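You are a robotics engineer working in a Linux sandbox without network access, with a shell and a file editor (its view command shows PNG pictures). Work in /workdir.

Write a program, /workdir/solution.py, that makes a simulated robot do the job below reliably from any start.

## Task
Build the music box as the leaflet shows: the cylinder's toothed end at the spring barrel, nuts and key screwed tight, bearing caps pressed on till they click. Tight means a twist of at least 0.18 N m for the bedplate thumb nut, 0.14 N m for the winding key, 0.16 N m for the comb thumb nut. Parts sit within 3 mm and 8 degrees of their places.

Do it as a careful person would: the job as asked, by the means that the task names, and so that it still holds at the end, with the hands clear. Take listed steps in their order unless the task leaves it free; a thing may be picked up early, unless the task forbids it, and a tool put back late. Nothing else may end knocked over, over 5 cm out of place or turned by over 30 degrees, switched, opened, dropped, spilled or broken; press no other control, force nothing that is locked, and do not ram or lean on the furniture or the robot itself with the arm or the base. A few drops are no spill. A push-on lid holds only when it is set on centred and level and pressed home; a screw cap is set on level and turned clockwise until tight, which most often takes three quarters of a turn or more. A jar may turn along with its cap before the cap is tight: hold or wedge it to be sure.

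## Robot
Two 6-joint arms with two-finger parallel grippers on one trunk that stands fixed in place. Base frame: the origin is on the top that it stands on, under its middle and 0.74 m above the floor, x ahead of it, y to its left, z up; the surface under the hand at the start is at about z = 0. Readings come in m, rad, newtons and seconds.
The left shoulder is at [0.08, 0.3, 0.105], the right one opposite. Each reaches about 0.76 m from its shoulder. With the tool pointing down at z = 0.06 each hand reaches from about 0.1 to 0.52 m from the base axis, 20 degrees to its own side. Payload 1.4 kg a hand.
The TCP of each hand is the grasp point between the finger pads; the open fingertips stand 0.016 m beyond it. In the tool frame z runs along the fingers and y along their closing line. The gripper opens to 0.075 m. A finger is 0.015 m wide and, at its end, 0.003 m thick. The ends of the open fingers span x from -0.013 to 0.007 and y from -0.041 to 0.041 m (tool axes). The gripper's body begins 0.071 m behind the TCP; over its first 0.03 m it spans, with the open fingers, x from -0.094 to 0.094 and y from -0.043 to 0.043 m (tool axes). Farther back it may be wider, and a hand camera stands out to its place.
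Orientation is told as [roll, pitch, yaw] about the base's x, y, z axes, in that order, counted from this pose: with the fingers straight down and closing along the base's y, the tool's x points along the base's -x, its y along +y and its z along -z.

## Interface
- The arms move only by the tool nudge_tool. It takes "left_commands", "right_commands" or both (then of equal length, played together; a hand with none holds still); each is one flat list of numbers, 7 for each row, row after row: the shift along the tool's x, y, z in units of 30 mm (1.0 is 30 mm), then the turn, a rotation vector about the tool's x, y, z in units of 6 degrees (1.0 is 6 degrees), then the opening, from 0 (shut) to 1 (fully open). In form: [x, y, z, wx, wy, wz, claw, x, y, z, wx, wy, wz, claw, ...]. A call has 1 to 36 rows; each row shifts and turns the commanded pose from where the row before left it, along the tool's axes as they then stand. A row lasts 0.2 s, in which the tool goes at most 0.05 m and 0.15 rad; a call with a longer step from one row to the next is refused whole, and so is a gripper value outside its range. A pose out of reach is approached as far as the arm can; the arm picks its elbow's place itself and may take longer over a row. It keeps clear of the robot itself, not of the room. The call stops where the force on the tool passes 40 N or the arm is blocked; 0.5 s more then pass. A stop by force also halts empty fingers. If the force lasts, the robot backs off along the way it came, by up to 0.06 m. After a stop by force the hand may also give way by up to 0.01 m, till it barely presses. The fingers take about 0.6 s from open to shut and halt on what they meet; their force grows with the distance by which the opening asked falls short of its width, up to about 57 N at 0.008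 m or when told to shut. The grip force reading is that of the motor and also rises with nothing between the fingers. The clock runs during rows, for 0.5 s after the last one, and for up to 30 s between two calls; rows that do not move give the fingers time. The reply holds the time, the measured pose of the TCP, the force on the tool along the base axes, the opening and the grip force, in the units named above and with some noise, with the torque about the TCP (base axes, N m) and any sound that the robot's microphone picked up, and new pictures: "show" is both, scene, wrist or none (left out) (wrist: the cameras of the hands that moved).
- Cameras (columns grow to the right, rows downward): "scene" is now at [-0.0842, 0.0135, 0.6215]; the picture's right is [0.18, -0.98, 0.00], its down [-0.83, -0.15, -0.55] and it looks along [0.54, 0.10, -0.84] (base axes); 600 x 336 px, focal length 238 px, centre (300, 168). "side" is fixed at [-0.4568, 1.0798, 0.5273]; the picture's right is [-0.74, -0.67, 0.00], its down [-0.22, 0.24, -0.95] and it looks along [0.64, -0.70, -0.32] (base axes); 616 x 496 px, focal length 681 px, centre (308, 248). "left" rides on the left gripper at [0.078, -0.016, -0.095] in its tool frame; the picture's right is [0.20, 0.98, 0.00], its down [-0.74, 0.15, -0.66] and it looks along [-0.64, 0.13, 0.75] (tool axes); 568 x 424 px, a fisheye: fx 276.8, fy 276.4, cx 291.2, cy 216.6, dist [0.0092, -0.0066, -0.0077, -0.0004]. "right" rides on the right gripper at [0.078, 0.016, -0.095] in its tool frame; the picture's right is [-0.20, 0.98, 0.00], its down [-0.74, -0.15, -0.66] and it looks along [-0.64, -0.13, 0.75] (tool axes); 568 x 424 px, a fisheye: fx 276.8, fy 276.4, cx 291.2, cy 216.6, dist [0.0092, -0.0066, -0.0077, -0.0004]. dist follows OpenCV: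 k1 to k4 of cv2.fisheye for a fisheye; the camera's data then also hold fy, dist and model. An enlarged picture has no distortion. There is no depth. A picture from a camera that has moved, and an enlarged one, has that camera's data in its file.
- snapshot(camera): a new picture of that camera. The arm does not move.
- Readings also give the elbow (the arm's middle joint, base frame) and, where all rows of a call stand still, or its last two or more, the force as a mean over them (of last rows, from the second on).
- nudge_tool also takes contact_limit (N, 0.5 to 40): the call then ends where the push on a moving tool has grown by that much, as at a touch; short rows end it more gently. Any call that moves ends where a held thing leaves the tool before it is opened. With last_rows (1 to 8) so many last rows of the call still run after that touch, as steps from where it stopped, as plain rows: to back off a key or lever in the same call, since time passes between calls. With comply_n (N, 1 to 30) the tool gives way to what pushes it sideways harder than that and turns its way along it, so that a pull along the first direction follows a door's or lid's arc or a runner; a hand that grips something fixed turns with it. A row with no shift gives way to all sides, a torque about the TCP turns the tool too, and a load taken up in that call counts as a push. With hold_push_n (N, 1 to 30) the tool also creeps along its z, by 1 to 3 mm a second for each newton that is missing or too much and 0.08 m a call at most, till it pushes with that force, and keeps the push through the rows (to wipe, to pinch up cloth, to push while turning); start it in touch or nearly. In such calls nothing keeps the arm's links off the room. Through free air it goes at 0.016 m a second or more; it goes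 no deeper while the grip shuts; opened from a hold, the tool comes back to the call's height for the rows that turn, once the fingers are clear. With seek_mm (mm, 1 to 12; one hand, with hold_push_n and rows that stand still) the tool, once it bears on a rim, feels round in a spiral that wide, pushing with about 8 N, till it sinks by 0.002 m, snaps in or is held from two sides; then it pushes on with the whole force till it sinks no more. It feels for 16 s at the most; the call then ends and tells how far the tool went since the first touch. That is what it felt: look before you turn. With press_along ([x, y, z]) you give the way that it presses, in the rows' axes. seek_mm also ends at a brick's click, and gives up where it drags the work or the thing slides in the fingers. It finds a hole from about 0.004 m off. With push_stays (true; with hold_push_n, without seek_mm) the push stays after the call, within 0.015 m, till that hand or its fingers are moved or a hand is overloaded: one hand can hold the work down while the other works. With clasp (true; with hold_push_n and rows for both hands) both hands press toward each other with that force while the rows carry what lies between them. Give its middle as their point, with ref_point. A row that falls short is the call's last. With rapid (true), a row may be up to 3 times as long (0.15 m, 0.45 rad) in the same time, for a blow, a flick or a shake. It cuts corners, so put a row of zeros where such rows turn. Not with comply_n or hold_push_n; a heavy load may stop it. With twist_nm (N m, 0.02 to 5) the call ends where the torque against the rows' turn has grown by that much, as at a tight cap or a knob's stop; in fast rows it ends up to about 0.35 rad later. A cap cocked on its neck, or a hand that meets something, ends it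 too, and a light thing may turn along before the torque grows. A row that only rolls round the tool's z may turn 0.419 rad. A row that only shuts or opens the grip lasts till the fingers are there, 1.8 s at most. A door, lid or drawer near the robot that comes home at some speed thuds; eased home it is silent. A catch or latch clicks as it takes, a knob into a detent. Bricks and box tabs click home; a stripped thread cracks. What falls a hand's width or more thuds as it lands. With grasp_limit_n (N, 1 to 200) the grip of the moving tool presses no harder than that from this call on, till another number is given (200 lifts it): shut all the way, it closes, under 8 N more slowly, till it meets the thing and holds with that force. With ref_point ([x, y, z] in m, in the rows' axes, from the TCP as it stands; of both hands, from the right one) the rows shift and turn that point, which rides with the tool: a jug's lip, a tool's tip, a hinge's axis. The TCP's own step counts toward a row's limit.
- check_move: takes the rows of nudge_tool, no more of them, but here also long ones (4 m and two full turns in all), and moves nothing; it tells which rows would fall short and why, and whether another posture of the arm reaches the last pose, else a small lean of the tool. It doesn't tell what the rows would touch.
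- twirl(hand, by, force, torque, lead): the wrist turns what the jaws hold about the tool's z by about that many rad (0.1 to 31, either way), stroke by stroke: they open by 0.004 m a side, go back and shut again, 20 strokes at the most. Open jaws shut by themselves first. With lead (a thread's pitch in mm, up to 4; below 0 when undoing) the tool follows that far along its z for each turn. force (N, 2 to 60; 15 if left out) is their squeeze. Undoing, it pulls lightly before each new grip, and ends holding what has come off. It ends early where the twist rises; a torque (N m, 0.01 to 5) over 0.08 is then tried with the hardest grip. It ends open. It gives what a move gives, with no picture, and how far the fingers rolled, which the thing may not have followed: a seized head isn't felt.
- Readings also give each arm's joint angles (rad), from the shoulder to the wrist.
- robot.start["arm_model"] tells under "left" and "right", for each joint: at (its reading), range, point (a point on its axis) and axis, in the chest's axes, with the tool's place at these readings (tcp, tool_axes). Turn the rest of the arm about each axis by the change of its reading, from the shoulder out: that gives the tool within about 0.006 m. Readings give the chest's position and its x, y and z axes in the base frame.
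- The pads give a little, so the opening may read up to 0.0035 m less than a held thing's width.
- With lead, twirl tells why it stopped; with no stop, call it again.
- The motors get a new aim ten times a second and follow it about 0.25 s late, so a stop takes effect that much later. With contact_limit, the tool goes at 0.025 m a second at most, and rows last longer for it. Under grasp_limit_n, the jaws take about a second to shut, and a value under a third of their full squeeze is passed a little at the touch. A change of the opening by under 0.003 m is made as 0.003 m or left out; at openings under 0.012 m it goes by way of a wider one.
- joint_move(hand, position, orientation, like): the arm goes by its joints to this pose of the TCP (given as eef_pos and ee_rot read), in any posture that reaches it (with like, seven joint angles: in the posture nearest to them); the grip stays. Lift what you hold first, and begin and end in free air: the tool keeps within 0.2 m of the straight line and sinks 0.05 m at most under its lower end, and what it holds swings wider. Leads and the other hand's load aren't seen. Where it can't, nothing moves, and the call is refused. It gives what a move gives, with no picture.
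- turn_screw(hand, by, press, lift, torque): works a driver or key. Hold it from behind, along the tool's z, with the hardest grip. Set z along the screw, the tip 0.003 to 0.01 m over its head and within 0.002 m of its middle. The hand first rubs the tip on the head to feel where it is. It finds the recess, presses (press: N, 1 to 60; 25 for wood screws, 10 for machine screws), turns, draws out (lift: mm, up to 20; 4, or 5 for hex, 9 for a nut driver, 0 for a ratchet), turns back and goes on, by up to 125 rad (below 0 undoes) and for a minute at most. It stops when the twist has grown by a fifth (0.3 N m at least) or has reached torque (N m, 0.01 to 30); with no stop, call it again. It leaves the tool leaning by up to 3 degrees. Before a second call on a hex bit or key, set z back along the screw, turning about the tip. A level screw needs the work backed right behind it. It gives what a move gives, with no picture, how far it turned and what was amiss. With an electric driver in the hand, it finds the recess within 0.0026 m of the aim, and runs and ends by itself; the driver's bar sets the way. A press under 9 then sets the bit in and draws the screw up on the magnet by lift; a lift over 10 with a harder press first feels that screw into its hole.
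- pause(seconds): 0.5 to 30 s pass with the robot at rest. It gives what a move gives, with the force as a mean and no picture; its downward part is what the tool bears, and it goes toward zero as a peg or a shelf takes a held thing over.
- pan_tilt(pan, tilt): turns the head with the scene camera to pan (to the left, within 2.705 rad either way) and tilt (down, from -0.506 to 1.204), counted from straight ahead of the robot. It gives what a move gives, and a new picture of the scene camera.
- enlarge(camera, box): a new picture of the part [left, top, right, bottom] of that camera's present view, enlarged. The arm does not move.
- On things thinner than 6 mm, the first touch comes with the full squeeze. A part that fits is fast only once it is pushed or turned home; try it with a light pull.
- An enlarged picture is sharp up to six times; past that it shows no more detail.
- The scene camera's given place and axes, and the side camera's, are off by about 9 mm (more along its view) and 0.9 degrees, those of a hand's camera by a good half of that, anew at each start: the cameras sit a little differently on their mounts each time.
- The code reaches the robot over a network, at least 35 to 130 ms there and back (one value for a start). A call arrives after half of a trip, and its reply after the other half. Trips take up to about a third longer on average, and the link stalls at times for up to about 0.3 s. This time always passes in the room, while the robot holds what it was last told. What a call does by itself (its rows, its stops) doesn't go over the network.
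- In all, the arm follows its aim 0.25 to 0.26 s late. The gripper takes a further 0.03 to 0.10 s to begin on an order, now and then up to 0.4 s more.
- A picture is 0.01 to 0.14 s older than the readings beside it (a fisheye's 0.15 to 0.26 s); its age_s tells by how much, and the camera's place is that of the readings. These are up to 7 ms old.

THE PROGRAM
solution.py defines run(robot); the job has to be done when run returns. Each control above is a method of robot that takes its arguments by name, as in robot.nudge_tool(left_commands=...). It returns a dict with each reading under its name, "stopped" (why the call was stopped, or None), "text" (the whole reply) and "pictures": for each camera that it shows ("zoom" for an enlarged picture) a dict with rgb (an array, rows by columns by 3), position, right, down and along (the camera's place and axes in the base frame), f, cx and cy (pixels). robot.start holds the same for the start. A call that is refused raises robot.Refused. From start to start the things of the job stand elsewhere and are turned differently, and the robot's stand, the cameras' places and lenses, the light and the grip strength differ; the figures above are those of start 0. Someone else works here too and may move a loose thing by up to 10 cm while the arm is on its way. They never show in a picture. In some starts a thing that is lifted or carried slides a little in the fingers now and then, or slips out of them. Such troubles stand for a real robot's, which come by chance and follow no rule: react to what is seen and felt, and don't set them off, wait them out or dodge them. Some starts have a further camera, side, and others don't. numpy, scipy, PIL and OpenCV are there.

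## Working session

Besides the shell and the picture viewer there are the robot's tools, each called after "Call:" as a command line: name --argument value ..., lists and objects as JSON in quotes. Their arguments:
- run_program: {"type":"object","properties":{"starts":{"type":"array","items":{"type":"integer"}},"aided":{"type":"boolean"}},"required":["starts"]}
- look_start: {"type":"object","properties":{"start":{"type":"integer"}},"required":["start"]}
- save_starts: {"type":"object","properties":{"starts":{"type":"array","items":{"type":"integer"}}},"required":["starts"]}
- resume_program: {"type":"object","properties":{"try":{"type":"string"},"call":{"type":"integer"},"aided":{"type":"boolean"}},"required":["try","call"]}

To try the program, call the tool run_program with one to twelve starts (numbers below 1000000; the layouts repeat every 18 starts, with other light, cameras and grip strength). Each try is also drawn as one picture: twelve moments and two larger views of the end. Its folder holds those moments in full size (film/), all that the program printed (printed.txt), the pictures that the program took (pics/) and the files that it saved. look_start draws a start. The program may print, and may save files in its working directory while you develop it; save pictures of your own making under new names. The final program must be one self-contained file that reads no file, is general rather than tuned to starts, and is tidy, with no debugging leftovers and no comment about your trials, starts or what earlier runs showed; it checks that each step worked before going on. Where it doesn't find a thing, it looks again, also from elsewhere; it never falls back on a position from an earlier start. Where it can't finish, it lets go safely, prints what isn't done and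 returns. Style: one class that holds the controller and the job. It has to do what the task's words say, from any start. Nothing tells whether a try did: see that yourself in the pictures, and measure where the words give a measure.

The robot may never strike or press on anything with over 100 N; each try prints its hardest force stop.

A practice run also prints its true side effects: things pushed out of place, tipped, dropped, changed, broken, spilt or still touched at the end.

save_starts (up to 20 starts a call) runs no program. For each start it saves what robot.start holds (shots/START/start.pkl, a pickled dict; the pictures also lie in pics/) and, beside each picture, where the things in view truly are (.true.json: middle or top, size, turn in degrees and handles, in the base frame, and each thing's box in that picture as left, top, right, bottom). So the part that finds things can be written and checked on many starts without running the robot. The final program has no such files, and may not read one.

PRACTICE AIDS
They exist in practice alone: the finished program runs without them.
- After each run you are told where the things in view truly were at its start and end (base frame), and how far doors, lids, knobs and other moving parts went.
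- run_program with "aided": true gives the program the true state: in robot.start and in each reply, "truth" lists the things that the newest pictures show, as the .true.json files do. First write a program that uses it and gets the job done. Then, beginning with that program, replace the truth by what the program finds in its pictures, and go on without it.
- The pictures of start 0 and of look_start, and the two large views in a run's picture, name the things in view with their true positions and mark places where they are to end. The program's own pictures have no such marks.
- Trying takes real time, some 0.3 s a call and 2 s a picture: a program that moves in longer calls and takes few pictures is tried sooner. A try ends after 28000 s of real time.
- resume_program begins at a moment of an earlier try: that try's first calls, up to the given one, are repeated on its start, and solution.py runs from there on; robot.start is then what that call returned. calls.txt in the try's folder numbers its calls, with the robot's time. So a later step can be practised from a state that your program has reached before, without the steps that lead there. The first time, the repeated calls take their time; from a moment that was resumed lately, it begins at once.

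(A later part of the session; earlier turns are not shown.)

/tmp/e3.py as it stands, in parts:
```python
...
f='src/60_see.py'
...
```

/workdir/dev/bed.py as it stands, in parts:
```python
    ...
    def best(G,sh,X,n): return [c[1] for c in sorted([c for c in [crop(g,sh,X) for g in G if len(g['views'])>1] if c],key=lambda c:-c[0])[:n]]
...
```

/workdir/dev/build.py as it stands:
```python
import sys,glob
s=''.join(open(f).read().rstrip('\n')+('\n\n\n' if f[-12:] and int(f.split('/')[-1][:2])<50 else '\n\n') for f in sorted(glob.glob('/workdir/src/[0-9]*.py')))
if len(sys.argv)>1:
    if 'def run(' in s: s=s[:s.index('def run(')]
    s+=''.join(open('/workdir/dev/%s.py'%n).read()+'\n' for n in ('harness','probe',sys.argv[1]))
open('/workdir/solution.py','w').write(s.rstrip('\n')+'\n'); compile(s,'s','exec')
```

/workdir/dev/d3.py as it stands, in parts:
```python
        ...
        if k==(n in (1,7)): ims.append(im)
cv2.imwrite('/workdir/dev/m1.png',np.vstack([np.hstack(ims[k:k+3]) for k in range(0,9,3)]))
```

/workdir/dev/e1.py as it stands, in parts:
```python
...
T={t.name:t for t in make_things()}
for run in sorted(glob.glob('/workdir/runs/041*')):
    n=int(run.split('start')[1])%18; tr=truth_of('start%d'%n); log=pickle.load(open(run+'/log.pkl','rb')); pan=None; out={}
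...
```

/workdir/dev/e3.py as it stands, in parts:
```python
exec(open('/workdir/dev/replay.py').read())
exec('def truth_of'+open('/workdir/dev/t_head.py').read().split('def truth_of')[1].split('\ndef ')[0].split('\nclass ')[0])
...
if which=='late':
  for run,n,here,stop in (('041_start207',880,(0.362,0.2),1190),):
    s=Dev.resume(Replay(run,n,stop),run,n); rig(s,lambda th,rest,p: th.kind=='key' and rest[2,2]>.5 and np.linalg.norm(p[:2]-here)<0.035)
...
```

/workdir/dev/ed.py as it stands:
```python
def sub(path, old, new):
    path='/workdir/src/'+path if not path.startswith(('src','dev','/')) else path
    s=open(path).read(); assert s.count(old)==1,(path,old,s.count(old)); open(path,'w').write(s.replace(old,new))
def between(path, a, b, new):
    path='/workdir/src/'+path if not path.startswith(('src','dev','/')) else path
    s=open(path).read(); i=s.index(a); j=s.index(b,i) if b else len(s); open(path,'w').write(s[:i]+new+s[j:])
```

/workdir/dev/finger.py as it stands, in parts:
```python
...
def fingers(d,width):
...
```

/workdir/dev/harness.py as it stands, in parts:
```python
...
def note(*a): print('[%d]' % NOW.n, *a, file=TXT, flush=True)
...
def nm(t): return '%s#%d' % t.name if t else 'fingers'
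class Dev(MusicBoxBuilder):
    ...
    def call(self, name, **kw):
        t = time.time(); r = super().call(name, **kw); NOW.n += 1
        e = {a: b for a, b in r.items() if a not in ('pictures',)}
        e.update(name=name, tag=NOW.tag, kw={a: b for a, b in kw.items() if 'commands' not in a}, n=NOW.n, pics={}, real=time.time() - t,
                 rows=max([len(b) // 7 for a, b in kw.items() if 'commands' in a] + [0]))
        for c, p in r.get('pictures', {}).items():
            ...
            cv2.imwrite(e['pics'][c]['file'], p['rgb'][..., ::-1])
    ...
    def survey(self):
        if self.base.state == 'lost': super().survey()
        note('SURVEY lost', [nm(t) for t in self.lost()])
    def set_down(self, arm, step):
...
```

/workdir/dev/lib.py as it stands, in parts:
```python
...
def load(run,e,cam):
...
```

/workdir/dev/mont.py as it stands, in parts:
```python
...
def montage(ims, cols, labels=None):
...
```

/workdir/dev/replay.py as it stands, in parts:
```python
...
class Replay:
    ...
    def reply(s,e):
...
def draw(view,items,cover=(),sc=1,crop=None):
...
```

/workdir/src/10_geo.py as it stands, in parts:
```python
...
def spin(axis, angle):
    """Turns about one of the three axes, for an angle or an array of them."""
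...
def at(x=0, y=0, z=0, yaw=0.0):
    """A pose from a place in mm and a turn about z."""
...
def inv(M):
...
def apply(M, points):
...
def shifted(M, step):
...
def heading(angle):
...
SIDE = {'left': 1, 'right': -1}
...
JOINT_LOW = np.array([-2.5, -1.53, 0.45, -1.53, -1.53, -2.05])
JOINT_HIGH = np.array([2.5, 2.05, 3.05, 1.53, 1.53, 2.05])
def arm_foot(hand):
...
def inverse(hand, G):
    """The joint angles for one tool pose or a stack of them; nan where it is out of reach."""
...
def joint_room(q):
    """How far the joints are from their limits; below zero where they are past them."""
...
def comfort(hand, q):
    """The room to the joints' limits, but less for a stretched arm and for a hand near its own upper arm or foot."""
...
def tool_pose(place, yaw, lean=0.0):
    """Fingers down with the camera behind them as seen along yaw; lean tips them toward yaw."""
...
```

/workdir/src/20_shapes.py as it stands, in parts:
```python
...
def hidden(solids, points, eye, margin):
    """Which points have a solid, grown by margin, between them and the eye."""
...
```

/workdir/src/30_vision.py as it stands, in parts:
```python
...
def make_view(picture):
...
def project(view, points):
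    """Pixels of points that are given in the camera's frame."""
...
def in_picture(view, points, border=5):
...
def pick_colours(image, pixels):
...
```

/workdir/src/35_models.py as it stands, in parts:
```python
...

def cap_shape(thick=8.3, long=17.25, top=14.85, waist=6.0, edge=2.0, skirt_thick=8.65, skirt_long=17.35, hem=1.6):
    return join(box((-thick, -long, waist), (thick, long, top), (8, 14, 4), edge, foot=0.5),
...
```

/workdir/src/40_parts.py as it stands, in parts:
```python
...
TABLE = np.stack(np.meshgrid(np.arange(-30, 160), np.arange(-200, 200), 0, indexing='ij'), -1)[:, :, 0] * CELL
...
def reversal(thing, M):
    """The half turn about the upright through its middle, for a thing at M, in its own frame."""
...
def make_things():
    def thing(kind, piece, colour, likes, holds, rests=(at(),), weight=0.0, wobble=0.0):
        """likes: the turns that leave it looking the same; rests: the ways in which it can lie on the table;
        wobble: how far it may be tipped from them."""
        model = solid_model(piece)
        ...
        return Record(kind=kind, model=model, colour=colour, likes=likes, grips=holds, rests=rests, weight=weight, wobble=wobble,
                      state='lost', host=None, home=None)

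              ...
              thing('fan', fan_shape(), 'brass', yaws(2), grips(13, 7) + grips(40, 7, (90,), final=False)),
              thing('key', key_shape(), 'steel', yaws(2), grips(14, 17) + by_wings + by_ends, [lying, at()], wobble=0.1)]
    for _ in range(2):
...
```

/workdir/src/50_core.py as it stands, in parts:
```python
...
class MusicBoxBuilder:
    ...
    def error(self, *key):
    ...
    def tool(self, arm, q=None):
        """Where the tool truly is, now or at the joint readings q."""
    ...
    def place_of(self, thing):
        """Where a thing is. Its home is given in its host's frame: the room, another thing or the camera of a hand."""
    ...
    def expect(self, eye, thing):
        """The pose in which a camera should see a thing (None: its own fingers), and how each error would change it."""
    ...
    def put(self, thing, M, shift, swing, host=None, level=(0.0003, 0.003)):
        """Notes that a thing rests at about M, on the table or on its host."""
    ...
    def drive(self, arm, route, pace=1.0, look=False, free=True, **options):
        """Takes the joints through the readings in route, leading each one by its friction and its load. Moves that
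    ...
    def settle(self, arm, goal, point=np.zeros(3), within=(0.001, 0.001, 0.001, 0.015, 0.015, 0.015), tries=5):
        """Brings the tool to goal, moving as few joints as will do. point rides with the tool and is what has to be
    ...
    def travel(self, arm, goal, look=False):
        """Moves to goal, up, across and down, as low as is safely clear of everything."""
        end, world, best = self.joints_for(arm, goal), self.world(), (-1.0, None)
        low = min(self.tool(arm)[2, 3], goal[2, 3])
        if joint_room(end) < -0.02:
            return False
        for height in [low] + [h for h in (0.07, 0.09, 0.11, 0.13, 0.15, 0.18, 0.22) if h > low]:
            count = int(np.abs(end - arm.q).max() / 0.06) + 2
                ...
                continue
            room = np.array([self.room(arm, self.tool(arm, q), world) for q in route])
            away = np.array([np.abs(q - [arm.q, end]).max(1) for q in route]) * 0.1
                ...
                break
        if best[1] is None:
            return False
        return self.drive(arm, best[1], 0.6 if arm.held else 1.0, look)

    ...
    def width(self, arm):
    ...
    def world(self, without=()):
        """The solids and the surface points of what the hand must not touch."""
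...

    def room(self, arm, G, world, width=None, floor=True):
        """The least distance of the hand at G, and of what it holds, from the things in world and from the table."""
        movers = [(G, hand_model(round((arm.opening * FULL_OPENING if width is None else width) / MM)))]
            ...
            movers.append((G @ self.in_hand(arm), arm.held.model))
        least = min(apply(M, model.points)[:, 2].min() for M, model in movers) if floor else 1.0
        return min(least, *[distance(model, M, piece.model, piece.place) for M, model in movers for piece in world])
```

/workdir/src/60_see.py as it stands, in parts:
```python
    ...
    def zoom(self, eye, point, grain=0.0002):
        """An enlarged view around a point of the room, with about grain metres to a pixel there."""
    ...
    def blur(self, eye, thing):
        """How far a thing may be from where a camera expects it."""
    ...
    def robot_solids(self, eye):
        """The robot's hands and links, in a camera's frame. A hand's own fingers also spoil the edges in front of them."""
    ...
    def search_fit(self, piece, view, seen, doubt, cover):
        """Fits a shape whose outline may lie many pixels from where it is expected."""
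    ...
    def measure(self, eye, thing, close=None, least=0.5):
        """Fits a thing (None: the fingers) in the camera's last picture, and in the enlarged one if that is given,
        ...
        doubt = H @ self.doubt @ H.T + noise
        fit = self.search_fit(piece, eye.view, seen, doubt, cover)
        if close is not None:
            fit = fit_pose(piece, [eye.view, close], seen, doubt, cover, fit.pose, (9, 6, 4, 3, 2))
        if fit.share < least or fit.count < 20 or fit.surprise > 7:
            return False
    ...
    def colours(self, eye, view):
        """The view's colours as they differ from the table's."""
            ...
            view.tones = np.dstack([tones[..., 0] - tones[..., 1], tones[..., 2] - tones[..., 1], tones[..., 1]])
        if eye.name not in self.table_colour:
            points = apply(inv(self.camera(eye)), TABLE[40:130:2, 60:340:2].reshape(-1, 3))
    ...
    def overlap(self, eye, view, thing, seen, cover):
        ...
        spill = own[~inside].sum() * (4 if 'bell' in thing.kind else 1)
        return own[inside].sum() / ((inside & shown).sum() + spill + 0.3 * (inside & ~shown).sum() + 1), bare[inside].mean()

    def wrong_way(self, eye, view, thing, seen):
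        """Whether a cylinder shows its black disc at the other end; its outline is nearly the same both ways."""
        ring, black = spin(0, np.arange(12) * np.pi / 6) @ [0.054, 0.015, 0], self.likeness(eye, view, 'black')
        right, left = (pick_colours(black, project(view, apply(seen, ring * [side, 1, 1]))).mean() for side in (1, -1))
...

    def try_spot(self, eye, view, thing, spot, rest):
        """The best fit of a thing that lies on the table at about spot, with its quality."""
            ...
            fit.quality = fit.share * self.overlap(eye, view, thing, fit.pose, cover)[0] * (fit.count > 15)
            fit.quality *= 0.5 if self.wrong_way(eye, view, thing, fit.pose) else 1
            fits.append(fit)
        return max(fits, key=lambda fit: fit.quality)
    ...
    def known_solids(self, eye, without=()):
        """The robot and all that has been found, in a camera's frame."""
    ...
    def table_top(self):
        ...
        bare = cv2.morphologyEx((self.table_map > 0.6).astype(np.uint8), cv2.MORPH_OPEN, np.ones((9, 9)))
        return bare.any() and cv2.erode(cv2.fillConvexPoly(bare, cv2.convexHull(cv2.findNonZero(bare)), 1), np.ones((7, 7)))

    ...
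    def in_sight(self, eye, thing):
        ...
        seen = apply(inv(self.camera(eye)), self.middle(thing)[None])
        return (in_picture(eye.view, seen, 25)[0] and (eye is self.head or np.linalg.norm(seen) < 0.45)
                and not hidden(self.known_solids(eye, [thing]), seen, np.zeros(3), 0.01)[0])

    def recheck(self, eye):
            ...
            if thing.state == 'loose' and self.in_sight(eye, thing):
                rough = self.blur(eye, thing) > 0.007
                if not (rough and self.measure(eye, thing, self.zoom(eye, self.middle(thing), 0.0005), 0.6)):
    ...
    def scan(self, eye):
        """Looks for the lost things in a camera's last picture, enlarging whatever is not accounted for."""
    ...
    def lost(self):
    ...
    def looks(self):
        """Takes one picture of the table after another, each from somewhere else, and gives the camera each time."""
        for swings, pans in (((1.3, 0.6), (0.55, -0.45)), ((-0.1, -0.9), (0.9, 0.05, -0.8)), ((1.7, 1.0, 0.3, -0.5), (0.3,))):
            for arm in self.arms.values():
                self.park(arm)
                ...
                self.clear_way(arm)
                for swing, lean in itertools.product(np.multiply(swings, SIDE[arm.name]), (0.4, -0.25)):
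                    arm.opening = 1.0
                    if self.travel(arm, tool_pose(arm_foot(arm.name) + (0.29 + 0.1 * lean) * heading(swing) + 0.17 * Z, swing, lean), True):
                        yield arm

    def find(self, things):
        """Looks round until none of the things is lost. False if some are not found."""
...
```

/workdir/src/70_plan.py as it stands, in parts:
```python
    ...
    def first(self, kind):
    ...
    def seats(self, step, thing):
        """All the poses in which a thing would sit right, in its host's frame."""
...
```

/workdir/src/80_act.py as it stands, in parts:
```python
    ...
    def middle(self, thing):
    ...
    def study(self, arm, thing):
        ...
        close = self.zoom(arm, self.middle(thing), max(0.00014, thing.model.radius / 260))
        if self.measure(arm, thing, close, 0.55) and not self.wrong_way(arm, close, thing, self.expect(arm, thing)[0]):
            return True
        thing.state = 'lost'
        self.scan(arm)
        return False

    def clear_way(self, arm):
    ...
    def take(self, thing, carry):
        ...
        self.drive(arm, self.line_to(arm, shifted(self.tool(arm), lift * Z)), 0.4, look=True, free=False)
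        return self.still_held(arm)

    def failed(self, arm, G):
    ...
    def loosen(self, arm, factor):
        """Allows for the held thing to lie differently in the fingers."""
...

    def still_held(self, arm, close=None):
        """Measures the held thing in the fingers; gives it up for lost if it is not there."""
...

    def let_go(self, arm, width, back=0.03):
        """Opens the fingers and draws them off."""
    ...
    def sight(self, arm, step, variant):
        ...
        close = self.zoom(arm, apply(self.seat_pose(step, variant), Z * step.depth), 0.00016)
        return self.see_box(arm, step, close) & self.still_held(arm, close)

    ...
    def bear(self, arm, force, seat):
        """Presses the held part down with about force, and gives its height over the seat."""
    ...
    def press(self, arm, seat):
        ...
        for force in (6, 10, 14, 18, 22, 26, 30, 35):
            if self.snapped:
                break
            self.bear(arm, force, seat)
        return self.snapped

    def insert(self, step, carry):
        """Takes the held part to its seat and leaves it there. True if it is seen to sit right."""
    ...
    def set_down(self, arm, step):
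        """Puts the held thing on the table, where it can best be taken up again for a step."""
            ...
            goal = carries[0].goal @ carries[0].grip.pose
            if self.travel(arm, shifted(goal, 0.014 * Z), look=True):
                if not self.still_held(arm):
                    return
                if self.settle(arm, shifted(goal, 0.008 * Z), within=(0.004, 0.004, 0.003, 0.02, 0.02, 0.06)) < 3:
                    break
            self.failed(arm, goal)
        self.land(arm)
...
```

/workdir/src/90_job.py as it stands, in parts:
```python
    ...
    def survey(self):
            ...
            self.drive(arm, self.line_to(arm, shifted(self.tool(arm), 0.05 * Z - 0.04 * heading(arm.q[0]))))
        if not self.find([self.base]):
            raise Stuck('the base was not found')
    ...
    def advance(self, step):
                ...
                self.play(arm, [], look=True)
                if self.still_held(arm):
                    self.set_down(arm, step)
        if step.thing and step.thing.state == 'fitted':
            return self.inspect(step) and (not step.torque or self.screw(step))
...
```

```bash
cd /workdir && cat > /tmp/p1.py <<'E'
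import sys; sys.path.insert(0,'/workdir/dev')
from ed import *
sub('35_models.py',"thick=8.3, long=17.25, top=14.85, waist=6.0, edge=2.0, skirt_thick=8.65, skirt_long=17.35, hem=1.6","thick=8.4, long=17.47, top=15.0, waist=6.05, edge=2.0, skirt_thick=8.75, skirt_long=17.57, hem=1.6")
sub('40_parts.py',"weight=0.0, wobble=0.0):","weight=0.0, wobble=0.0, plain=1.0):")
sub('40_parts.py',"wobble: how far it may be tipped from them.","wobble: how far it may be tipped from them; plain: how much of its outline shows, compared with other things.")
sub('40_parts.py',"                      state='lost', host=None, home=None)","                      plain=plain, state='lost', host=None, home=None)")
sub('40_parts.py',"[lying, at()], wobble=0.1)]","[lying, at()], wobble=0.1, plain=0.6)]")
sub('60_see.py',"""        fit = self.search_fit(piece, eye.view, seen, doubt, cover)
""","""        fit = self.search_fit(piece, close if eye is self.head else eye.view, seen, doubt, cover)
""")
sub('60_see.py',"if fit.share < least or fit.count","if fit.share < least * (thing.plain if thing else 1) or fit.count")
sub('60_see.py',"""with the patch of its colour, and how much of it is bare table.\"\"\"""","""with the patch of its colour, and how much of it is bare table.
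        Steel has the colour of much else, so it also has to stand alone.\"\"\"""")
sub('60_see.py',"""        return own[inside].sum() / ((inside & shown).sum() + spill + 0.3 * (inside & ~shown).sum() + 1), bare[inside].mean()
""","""        agreement = own[inside].sum() / ((inside & shown).sum() + spill + 0.3 * (inside & ~shown).sum() + 1)
        if thing.colour == 'steel':
            agreement *= min(1, bare[~inside].sum() / (0.87 * (shown & ~inside).sum() + 1)) ** 2
        return agreement, bare[inside].mean()
""")
between('60_see.py',"        ring, black = spin(0","    def try_spot","""        if thing.kind != 'cylinder':
            return False
        points = np.vstack([spin(0, np.arange(16) * np.pi / 8) @ [side * x, radius, 0]
                            for side in (1, -1) for x, radius in ((0.0565, 0.013), (0.053, 0.02), (0.0495, 0.017))])
        points = points[~hidden(thing.model.solids, points, inv(seen)[:3, 3], 0)]
        blue = pick_colours(self.colours(eye, view), project(view, apply(seen, points)))[:, 1]
        return np.sign(points[:, 0]) @ np.clip(blue + 0.1, -0.3, 0.3) < 0

""")
sub('60_see.py',"            fit.quality *= 0.5 if self.wrong_way(eye, view, thing, fit.pose) else 1\n","""            fit.quality *= 0.5 if self.wrong_way(eye, view, thing, fit.pose) else 1 / thing.plain if rest[2, 2] > 0.5 else 1
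""")
sub('60_see.py',"""Which cells lie well within the outline of all the bare table that has been seen.\"\"\"""","""Which cells lie in reach, and well within the outline of all the bare table that has been seen.\"\"\"""")
sub('60_see.py',"        return bare.any() and cv2.erode(cv2.fillConvexPoly(bare, cv2.convexHull(cv2.findNonZero(bare)), 1), np.ones((7, 7)))",
"""        reach = (TABLE[..., 0] > 0) & (np.min([np.linalg.norm(TABLE - arm_foot(hand), axis=-1) for hand in SIDE], axis=0) < 0.68)
        return bare.any() and reach * cv2.erode(cv2.fillConvexPoly(bare, cv2.convexHull(cv2.findNonZero(bare)), 1), np.ones((7, 7)))""")
sub('60_see.py',"""        return (in_picture(eye.view, seen, 25)[0] and (eye is self.head or np.linalg.norm(seen) < 0.45)
                and not hidden(self.known_solids(eye, [thing]), seen, np.zeros(3), 0.01)[0])""","""        cover = self.robot_solids(eye) if thing is self.base else self.known_solids(eye, [thing])
        return (in_picture(eye.view, seen, 25)[0] and (eye is self.head or np.linalg.norm(seen) < 0.45)
                and not hidden(cover, seen, np.zeros(3), 0.01)[0])""")
sub('60_see.py',"rough = self.blur(eye, thing) > 0.007","rough = self.blur(eye, thing) > 0.007 or thing is self.base and eye is self.head")
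sub('50_core.py',"""    def room(self, arm, G, world, width=None, floor=True):
        \"\"\"The least distance of the hand at G, and of what it holds, from the things in world and from the table.\"\"\"""","""    def room(self, arm, G, world, width=None, floor=0.0):
        \"\"\"The least distance of the hand at G, and of what it holds, from the things in world and from the height floor.\"\"\"""")
sub('50_core.py',"for M, model in movers) if floor else 1.0","for M, model in movers) - floor")
sub('50_core.py',"self.room(arm, self.tool(arm, q), world) for q in route","self.room(arm, self.tool(arm, q), world, floor=0.008) for q in route")
sub('80_act.py',"""it is
        looked for afresh in that picture.\"\"\"""","""it is
        looked for afresh in that picture, along with what it may have been mistaken for.\"\"\"""")
sub('80_act.py',"""        thing.state = 'lost'
        self.scan(arm)
        return False
""","""        for other in self.things:
            if other.state == 'loose' and (np.linalg.norm(self.middle(other) - self.middle(thing)) < 0.04
                                           or 'bell' in other.kind and 'bell' in thing.kind):
                other.state = 'lost'
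        self.scan(arm)
        return False
""")
between('80_act.py',"    def still_held(","    def let_go(","""    def see_held(self, arm, close=None):
        \"\"\"Measures the held thing in the fingers. False if it does not show; if they have closed, it is lost.\"\"\"
        thing = arm.held
        if self.width(arm) < 0.005:
            self.put(thing, self.place_of(thing), 0.03, 0.3)
            thing.state, arm.held = 'lost', None
            return False
        close = close or self.zoom(arm, self.middle(thing), max(0.00012, thing.model.radius / 260))
        for factor in (2, 5, 1):
            if self.measure(arm, thing, close):
                return True
            self.loosen(arm, factor)
        return False

""")
sub('80_act.py',"        return self.still_held(arm)\n","        return self.see_held(arm)\n")
sub('80_act.py',"& self.still_held(arm, close)","& self.see_held(arm, close)")
sub('80_act.py',"""            if self.travel(arm, shifted(goal, 0.014 * Z), look=True):
                if not self.still_held(arm):
                    return
                if self.settle(arm, shifted(goal, 0.008 * Z), within=(0.004, 0.004, 0.003, 0.02, 0.02, 0.06)) < 3:
                    break
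""","""            there = self.travel(arm, shifted(goal, 0.014 * Z), look=True)
            if not (self.see_held(arm) or arm.held):
                return
            if there and self.settle(arm, shifted(goal, 0.008 * Z), within=(0.004, 0.004, 0.003, 0.02, 0.02, 0.06)) < 3:
                break
""")
sub('80_act.py',"""            if self.snapped:
                break
            self.bear(arm, force, seat)
""","""            if self.snapped or self.bear(arm, force, seat) > 0.0035 and force > 10:
                break
""")
sub('90_job.py',"""                if self.still_held(arm):
                    self.set_down(arm, step)
""","""                if self.see_held(arm) or arm.held:
                    self.set_down(arm, step)
                else:
                    self.scan(arm)
""")
sub('90_job.py',"""        if not self.find([self.base]):""","""        for eye in itertools.islice(self.looks(), 2):
            self.scan(eye)
        if not self.find([self.base]):""")
sub('50_core.py',"""        if joint_room(end) < -0.02:
            return False
        for height in""","""        for height in""")
sub('50_core.py',"""        if best[1] is None:
            return False
        return self.drive(""","""        return self.drive(""")
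sub('50_core.py',"self.world(), (-1.0, None)","self.world(), (-1.0, [])")
E
python3 /tmp/p1.py; sed -n '/def travel/,/def grip/p' src/50_core.py; sed -n '/^def inverse/,/^def [a-z]*_\?[a-z]*(.*SENTINEL/p' src/10_geo.py | head -60
```

```text
    def travel(self, arm, goal, look=False):
        """Moves to goal, up, across and down, as low as is safely clear of everything."""
        end, world, best = self.joints_for(arm, goal), self.world(), (-1.0, [])
        low = min(self.tool(arm)[2, 3], goal[2, 3])
        for height in [low] + [h for h in (0.07, 0.09, 0.11, 0.13, 0.15, 0.18, 0.22) if h > low]:
            count = int(np.abs(end - arm.q).max() / 0.06) + 2
            across = [self.raised(arm, q, height) for q in np.linspace(arm.q, end, count)]
            up, down = ([self.raised(arm, q, h) for h in np.arange(z, height, 0.012)[1:]]
                        for q, z in ((arm.q, self.tool(arm)[2, 3]), (end, goal[2, 3])))
            route = up + across + down[::-1] + [end]
            if joint_room(np.array(route)).min() < -0.02:
                continue
            room = np.array([self.room(arm, self.tool(arm, q), world, floor=0.008) for q in route])
            away = np.array([np.abs(q - [arm.q, end]).max(1) for q in route]) * 0.1
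            margin = (room - np.minimum(0.022, (away + room[[0, -1]] - 0.003).min(1))).min()
            if margin > best[0]:
                best = (margin, route)
            if margin >= 0:
                break
        return self.drive(arm, best[1], 0.6 if arm.held else 1.0, look)

    def grip(self, arm, width, look=False, **options):
def inverse(hand, G):
    """The joint angles for one tool pose or a stack of them; nan where it is out of reach."""
    R = G[..., :3, :3]
    wrist = G[..., :3, 3] - R @ WRIST_TO_TCP - arm_foot(hand)
    swing = np.arctan2(wrist[..., 1], wrist[..., 0])
    M, c, s = R @ DOWN, np.cos(swing)[..., None], np.sin(swing)[..., None]
    out, across = c * M[..., 0, :] + s * M[..., 1, :], c * M[..., 1, :] - s * M[..., 0, :]
    pitch = np.arctan2(out[..., 2], M[..., 2, 2])
    x = np.hypot(wrist[..., 0], wrist[..., 1]) + 0.074 * np.sin(pitch) - 0.02
    z = wrist[..., 2] + 0.074 * np.cos(pitch) - 0.105
    upper, fore = 0.264, np.hypot(0.245, 0.06)
    cosine = (x * x + z * z - upper ** 2 - fore ** 2) / (2 * upper * fore)
    bend = np.arccos(np.where(np.abs(cosine) <= 1, cosine, np.nan))
    lift = np.arctan2(x, z) - np.arctan2(fore * np.sin(bend), upper + fore * np.cos(bend))
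    elbow = bend + np.arctan2(0.06, 0.245)
    return np.stack([swing, lift, elbow, pitch + np.pi - lift - elbow, np.arcsin(np.clip(-across[..., 2], -1, 1)),
                     np.arctan2(across[..., 0], across[..., 1])], -1)


def joint_room(q):
    """How far the joints are from their limits; below zero where they are past them."""
    return np.nan_to_num(np.minimum(q - JOINT_LOW, JOINT_HIGH - q), nan=-1.0).min(-1)


def comfort(hand, q):
    """The room to the joints' limits, but less for a stretched arm and for a hand near its own upper arm or foot."""
    G, points, _ = forward(hand, np.nan_to_num(q))
    balls = HAND_BALLS[:, :3] * [1, SIDE[hand], 1] @ np.swapaxes(G[..., :3, :3], -1, -2) + G[..., None, :3, 3]
    room = np.fmin(joint_room(q), 0.3 * (q[..., 2] - JOINT_LOW[2]))
    foot, shoulder, elbow = (points[..., k, None, :] for k in range(3))
    for start, end, radius in ((shoulder, elbow, 0.041), (foot + 0.063 * Z, foot + 0.104 * Z, 0.048),
                               (foot + [0, -0.07, 0.041], foot + [0, 0.07, 0.041], 0.038)):
        along = np.clip(((balls - start) * (end - start)).sum(-1) / np.square(end - start).sum(-1), 0, 1)
        apart = np.linalg.norm(balls - start - (end - start) * along[..., None], axis=-1) - HAND_BALLS[:, 3] - radius
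        room = np.minimum(room, 6 * apart.min(-1))
    return room


def tool_pose(place, yaw, lean=0.0):
    """Fingers down with the camera behind them as seen along yaw; lean tips them toward yaw."""
    return pose(turn(Z * yaw) @ turn(-Y * lean) @ DOWN, place)


def read_pose(reply, hand):
    return pose(Rotation.from_euler('xyz', reply[hand + '_ee_rot']).as_matrix() @ DOWN, reply[hand + '_eef_pos'])


def read_joints(reply, hand):
    """The joint angles that best agree with both the joints' and the tool's readings."""
    a, side, weights = reply[hand + '_joint angles'], SIDE[hand], np.repeat([10.0, 1.0], 3)
    q = np.array([-side * a[0], a[1], a[3], a[4], side * (a[5] - np.pi / 2), side * a[6]])
    J = jacobian(hand, q) * weights[:, None]
    return q + np.linalg.solve(J.T @ J + np.eye(6), J.T @ (weights * gap(forward(hand, q)[0], read_pose(reply, hand))))
```

```bash
cd /workdir && cat > /tmp/p2.py <<'E'
import sys; sys.path.insert(0,'/workdir/dev')
from ed import *
sub('50_core.py',"""self.world(), (-1.0, [])
        low = min(self.tool(arm)[2, 3], goal[2, 3])
""","""self.world(), (-0.02, [])
        low = min(self.tool(arm)[2, 3], goal[2, 3])
        if joint_room(end) < -0.02:
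            return False
""")
E
python3 /tmp/p2.py; cd dev; cat > e4.py <<'E'
from lib import *
print(JOINT_LOW,JOINT_HIGH)
for r,z,lean,dy in [(0.33,0.17,0.4,0),(0.265,0.17,-0.25,0),(0.26,0.15,0,0),(0.26,0.13,0,0),(0.26,0.15,0,1.5),(0.26,0.15,0.3,1.5),(0.26,0.15,0.3,-1.5),(0.26,0.14,0.2,1.8),(0.24,0.14,0.3,1.9),(0.24,0.14,0.3,-1.9),(0.3,0.15,0.2,0)]:
    G=tool_pose(arm_foot('left')+r*heading(0.3)+z*Z,0.3+dy,lean); q=inverse('left',G); print(r,z,lean,dy,q,'%.2f'%comfort('left',q))
E
python3 e4.py
```

```text
[-2.5  -1.53  0.45 -1.53 -1.53 -2.05] [2.5  2.05 3.05 1.53 1.53 2.05]
0.33 0.17 0.4 0 [ 0.3   0.03  1.62  1.09 -0.   -0.  ] 0.35
0.265 0.17 -0.25 0 [ 0.3   0.38  1.26  1.75  0.   -0.  ] -0.22
0.26 0.15 0 0 [ 0.3   0.12  1.59  1.42 -0.    0.  ] 0.11
0.26 0.13 0 0 [ 0.3   0.12  1.68  1.34 -0.    0.  ] 0.19
0.26 0.15 0 1.5 [ 0.47 -0.02  1.74  1.42 -0.    1.33] 0.11
0.26 0.15 0.3 1.5 [ 0.27 -0.05  1.75  1.43  0.3   1.53] 0.10
0.26 0.15 0.3 -1.5 [ 0.33 -0.05  1.75  1.43 -0.3  -1.53] 0.10
0.26 0.14 0.2 1.8 [ 0.34 -0.04  1.79  1.44  0.2   1.77] 0.09
0.24 0.14 0.3 1.9 [ 0.27 -0.08  1.82  1.51  0.28  1.94] 0.02
0.24 0.14 0.3 -1.9 [ 0.33 -0.08  1.82  1.51 -0.28 -1.94] 0.02
0.3 0.15 0.2 0 [0.3  0.09 1.61 1.24 0.   0.  ] 0.29
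```

```bash
cd /workdir && cat > /tmp/p3.py <<'E'
import sys; sys.path.insert(0,'/workdir/dev')
from ed import *
sub('60_see.py',"""                for swing, lean in itertools.product(np.multiply(swings, SIDE[arm.name]), (0.4, -0.25)):
                    arm.opening = 1.0
                    if self.travel(arm, tool_pose(arm_foot(arm.name) + (0.29 + 0.1 * lean) * heading(swing) + 0.17 * Z, swing, lean), True):
""","""                for twist, swing in itertools.product(twists, np.multiply(swings, SIDE[arm.name])):
                    arm.opening = 1.0
                    if self.travel(arm, tool_pose(arm_foot(arm.name) + 0.28 * heading(swing) + 0.15 * Z, swing + twist, 0.3), True):
""")
sub('60_see.py',"""        for swings, pans in (((1.3, 0.6), (0.55, -0.45)), ((-0.1, -0.9), (0.9, 0.05, -0.8)), ((1.7, 1.0, 0.3, -0.5), (0.3,))):
""","""        for pans, swings, twists in (((0.55, -0.45), (1.3, 0.6, -0.1), (0,)), ((0.9, 0.05, -0.8), (1.7, 0.9, 0.2, -0.7), (0,)),
                                     ((0.3,), (1.3, 0.6, -0.1, -0.8), (1.5, -1.5))):
""")
s=open('/workdir/dev/harness.py').read()
s=s.replace("note('SURVEY lost', [nm(t) for t in self.lost()])","""note('SURVEY lost', [nm(t) for t in self.lost()], 'base', self.place_of(self.base)[:3, 3] * 1e3)
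        for h in SIDE: note('errors', *[(self.error(h, k) * 1e3).round(0) for k in ('joints', 'foot', 'mount')])""")
open('/workdir/dev/harness.py','w').write(s)
E
python3 /tmp/p3.py; python3 dev/build.py x_full; cat > dev/e5.py <<'E'
exec(open('/workdir/dev/replay.py').read())
# wrong_way on logged cylinder fits, right and reversed
for run in sorted(glob.glob('/workdir/runs/041*')):
    r=Replay(run.split('/')[-1]); s=Dev(r); cyl=s.first('cylinder'); out=[]
    st=pickle.load(open(sorted(glob.glob(run+'/state_*.pkl'))[0],'rb')); s.table_colour=st['table_colour']
    for e in r.log:
        for eye,name,M,sh in e.get('fits',[]):
            if name and name[0]=='cylinder' and 'zoom' in e['pics'] and e['things'][name][0]=='loose':
                v=make_view(r.reply(e)['pictures']['zoom']); E=s.head if eye=='scene' else s.arms[eye]
                if not in_picture(v,M[None,:3,3])[0]: continue
                out.append('%s%d:%d%d'%(eye[0],e['n'],s.wrong_way(E,v,cyl,M),s.wrong_way(E,v,cyl,M@at(yaw=np.pi))))
    print(*out)
E
python3 dev/e5.py; cat dev/t_head.py | tail -22
```

```text
s16:01 l365:01 l367:01
r295:10 r312:10 r329:10 r343:10 r361:10 r377:10 r393:10 r409:10 r417:01 r419:01 r421:01
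r396:01 r398:01
    for th in s.things[1:]:
        if th.state=='lost': out.append('LOST '+th.kind); continue
        m=s.middle(th); t=min([t for t in T if t['kind']==th.kind],key=lambda t:np.linalg.norm(m[:2]-t['centre'][:2])); e=np.linalg.norm(m[:2]-t['centre'][:2])
        R=truth_pose(t,th)[:3,:3]; sw=min(np.linalg.norm(turn_vector(R.T@s.place_of(th)[:3,:3]@L[:3,:3])) for L in th.likes)
        if e>0.04 or sw>0.35: out.append('WRONG %s %.0fmm %.0fdeg'%(th.kind,e*1e3,np.degrees(sw)))
    return out
def draw(view,piece,M,crop=140):
    im=np.ascontiguousarray(view.rgb[...,::-1]).copy(); S=visible_edges(piece,M,view)
    for u,v in S.pixels: im[int(v),int(u)]=(255,0,255)
    c=project(view,apply(M,piece.middle)); return cv2.getRectSubPix(im,(crop,crop),(float(round(c[0]))+.5,float(round(c[1]))+.5))
if __name__=='__main__':
    ALL=[]
    for d in sorted(d for a in sys.argv[1:] for d in glob.glob('/workdir/runs/%s*'%a)):
        r=Head(d); s=MusicBoxBuilder(r); T=truth_of(d); old=s.try_spot; t=time.time(); rec=[]
        def ts(eye,view,th,spot,rest):
            f=old(eye,view,th,spot,rest); m=apply(s.laid_down(eye,th,f.pose),th.model.middle); n=min(T,key=lambda t:np.linalg.norm(m[:2]-t['centre'][:2]))
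            rec.append((th.kind,n['kind'] if np.linalg.norm(m[:2]-n['centre'][:2])<0.035 else 'none',f.quality,f.share,draw(view,th.model,f.pose,200 if th.model.radius>0.04 else 100),d[-3:],int(rest[2,2]>0.5))); return f
        s.try_spot=ts
        for pan in range(2):
            s.call('pan_tilt'); s.scan(s.head); print(d[-3:],pan,'%.0fs'%(time.time()-t),r.zooms,s.base.state,check(s,T),flush=True)
        ALL+=rec
    pickle.dump(ALL,open('/tmp/rec_%s.pkl'%sys.argv[1],'wb'))
```

```bash
cd /workdir && cat > dev/e6.py <<'E'
exec(open('/workdir/dev/replay.py').read())
r=Replay('041_start207'); s=Dev(r); cyl=s.first('cylinder')
s.table_colour=pickle.load(open(r.dir+'/state_293.pkl','rb'))['table_colour']
for e in r.log:
    for eye,name,M,sh in e.get('fits',[]):
        if name and name[0]=='cylinder' and e['n'] in (295,310,327,417,419) or name and name[0]=='cylinder' and e['n']<100:
            P=e['things'][name][1]; line='%d %s yaw %.0f'%(e['n'],eye,np.degrees(np.arctan2(P[1,0],P[0,0])))
            for z in [x for x in r.log if e['n']-22<x['n']<=e['n'] and 'zoom' in x['pics'] and x['kw']['camera']==eye=='scene']:
                v=make_view(r.reply(z)['pictures']['zoom'])
                if in_picture(v,M[None,:3,3],100)[0]: line+=' z%d:%d%d'%(z['n'],s.wrong_way(s.head,v,cyl,M),s.wrong_way(s.head,v,cyl,M@at(yaw=np.pi)))
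            print(line)
E
python3 dev/e6.py; (OMP_NUM_THREADS=1 python3 dev/t_head.py 038_start10 038_start110 038_start111 & OMP_NUM_THREADS=1 python3 dev/t_head.py 038_start112 038_start113 038_start114 038_start115 038_start116; wait) 2>&1 | cut -c1-170
```

```text
29 scene yaw 18
295 right yaw 19
310 scene yaw 18
327 scene yaw 18
417 right yaw -161
419 right yaw -161
112 0 12s 9 loose ['LOST barrel', 'LOST key', 'LOST bedplate nut', 'LOST cap', 'LOST bedplate nut', 'LOST cap']
112 1 13s 12 loose ['LOST barrel', 'LOST cap', 'LOST bedplate nut', 'LOST cap']
108 0 16s 16 loose ['LOST cap']
108 1 17s 17 loose ['LOST cap']
113 0 13s 14 loose ['LOST barrel', 'LOST key', 'LOST cap', 'LOST bedplate nut', 'LOST cap']
113 1 15s 16 loose ['LOST barrel', 'LOST key', 'LOST cap', 'LOST bedplate nut', 'LOST cap']
109 0 14s 14 loose ['LOST governor', 'LOST comb nut', 'LOST middle bell']
109 1 15s 18 loose []
114 0 14s 13 loose ['LOST barrel', 'LOST cap', 'LOST cap']
114 1 15s 14 loose ['LOST barrel', 'LOST cap', 'LOST cap']
110 0 11s 10 loose ['LOST barrel', 'LOST key', 'LOST cap', 'LOST bedplate nut', 'LOST cap']
110 1 13s 12 loose ['LOST barrel', 'LOST key', 'LOST cap', 'LOST cap']
115 0 13s 16 loose []
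111 0 12s 10 loose ['LOST governor', 'LOST barrel', 'LOST key', 'LOST cap', 'LOST bedplate nut', 'LOST cap']
115 1 14s 17 loose []
111 1 14s 14 loose ['LOST barrel', 'LOST key', 'LOST cap']
116 0 13s 14 loose ['LOST bedplate', 'LOST barrel', 'LOST key', 'LOST bedplate nut', 'LOST cap', 'LOST bedplate nut', 'LOST cap']
116 1 15s 18 loose ['LOST bedplate', 'LOST barrel', 'LOST key', 'LOST cap', 'LOST bedplate nut', 'LOST cap']
```

```bash
cd /workdir && sed -i 's/M\[None,:3,3\],100/M[None,:3,3],5/' dev/e6.py && python3 dev/e6.py | head -3; cat > dev/e7.py <<'E'
exec(open('/workdir/dev/replay.py').read())
r=Replay('041_start207'); s=Dev(r); cyl=s.first('cylinder'); s.table_colour=pickle.load(open(r.dir+'/state_293.pkl','rb'))['table_colour']; L={e['n']:e for e in r.log}
M=[f[2] for f in L[310]['fits'] if f[1][0]=='cylinder'][0]; ims=[]
for n in range(304,311):
    if 'zoom' in L[n]['pics']:
        v=make_view(r.reply(L[n])['pictures']['zoom'])
        if in_picture(v,M[None,:3,3],5)[0]: ims.append(draw(v,[(cyl.model,M)],sc=2,crop=560))
cv2.imwrite('/workdir/dev/m1.png',montage(ims,3))
E
python3 dev/e7.py
```

```text
29 scene yaw 18 z22:10 z23:10
295 right yaw 19
310 scene yaw 18 z306:10 z308:10
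```

View /workdir/dev/m1.png

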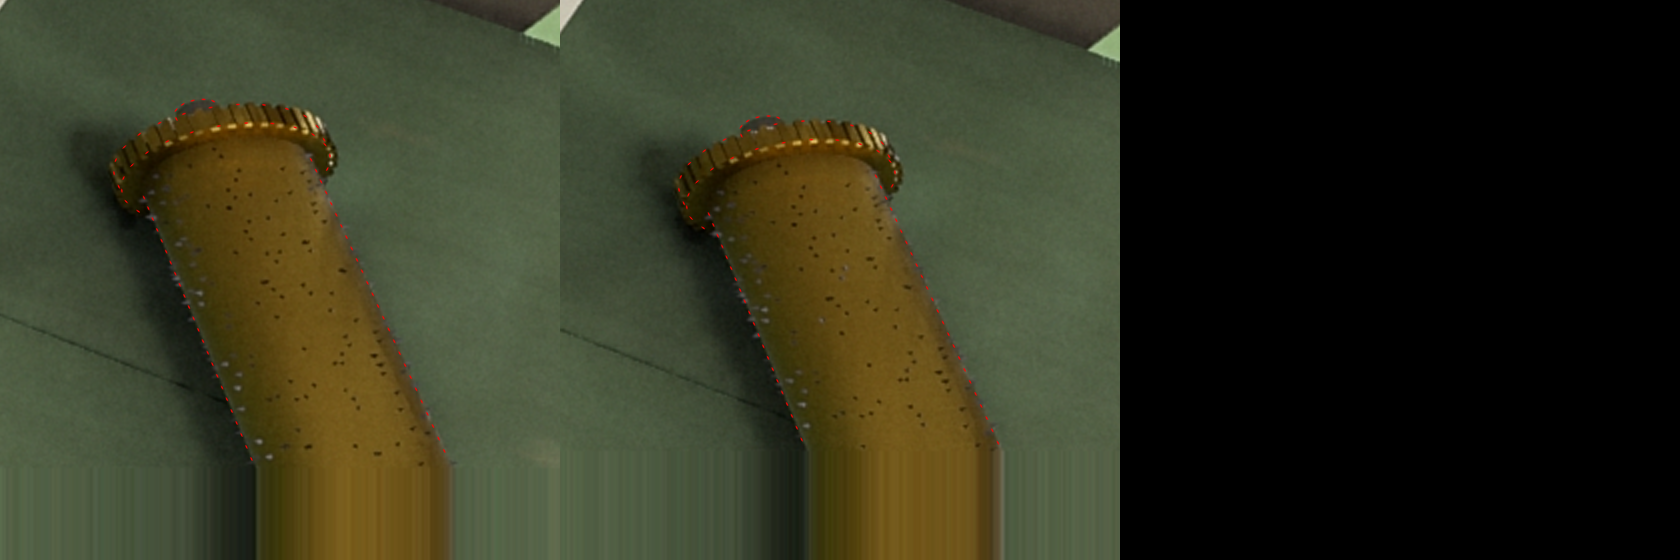

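```bash
cd /workdir && cat > /tmp/p4.py <<'E'
import sys; sys.path.insert(0,'/workdir/dev')
from ed import *
sub('60_see.py',"        points = points[~hidden(thing.model.solids, points, inv(seen)[:3, 3], 0)]\n        blue = pick_colours(self.colours(eye, view), project(view, apply(seen, points)))[:, 1]\n        return np.sign(points[:, 0]) @ np.clip(blue + 0.1, -0.3, 0.3) < 0",
"""        shown = ~hidden(thing.model.solids, points, inv(seen)[:3, 3], 0) & in_picture(view, apply(seen, points))
        blue = pick_colours(self.colours(eye, view), project(view, apply(seen, points)))[:, 1]
        return (shown * np.sign(points[:, 0])) @ np.clip(blue + 0.1, -0.3, 0.3) < 0""")
sub('80_act.py',"""        if self.measure(arm, thing, close, 0.55) and not self.wrong_way(arm, close, thing, self.expect(arm, thing)[0]):
            return True
""","""        if self.measure(arm, thing, close, 0.55):
            if not self.wrong_way(arm, close, thing, self.expect(arm, thing)[0]):
                return True
            M = self.place_of(thing)
            self.put(thing, M @ reversal(thing, M), 0.005, 0.05)
            return False
""")
E
python3 /tmp/p4.py; python3 dev/build.py x_full; python3 dev/e5.py; python3 dev/e6.py | head -1
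```

```text
s16:01 l365:01 l367:01
r295:10 r312:10 r329:10 r343:10 r361:10 r377:10 r393:10 r409:10 r417:01 r419:01 r421:01
r396:01 r398:01
29 scene yaw 18 z22:10 z23:10
```

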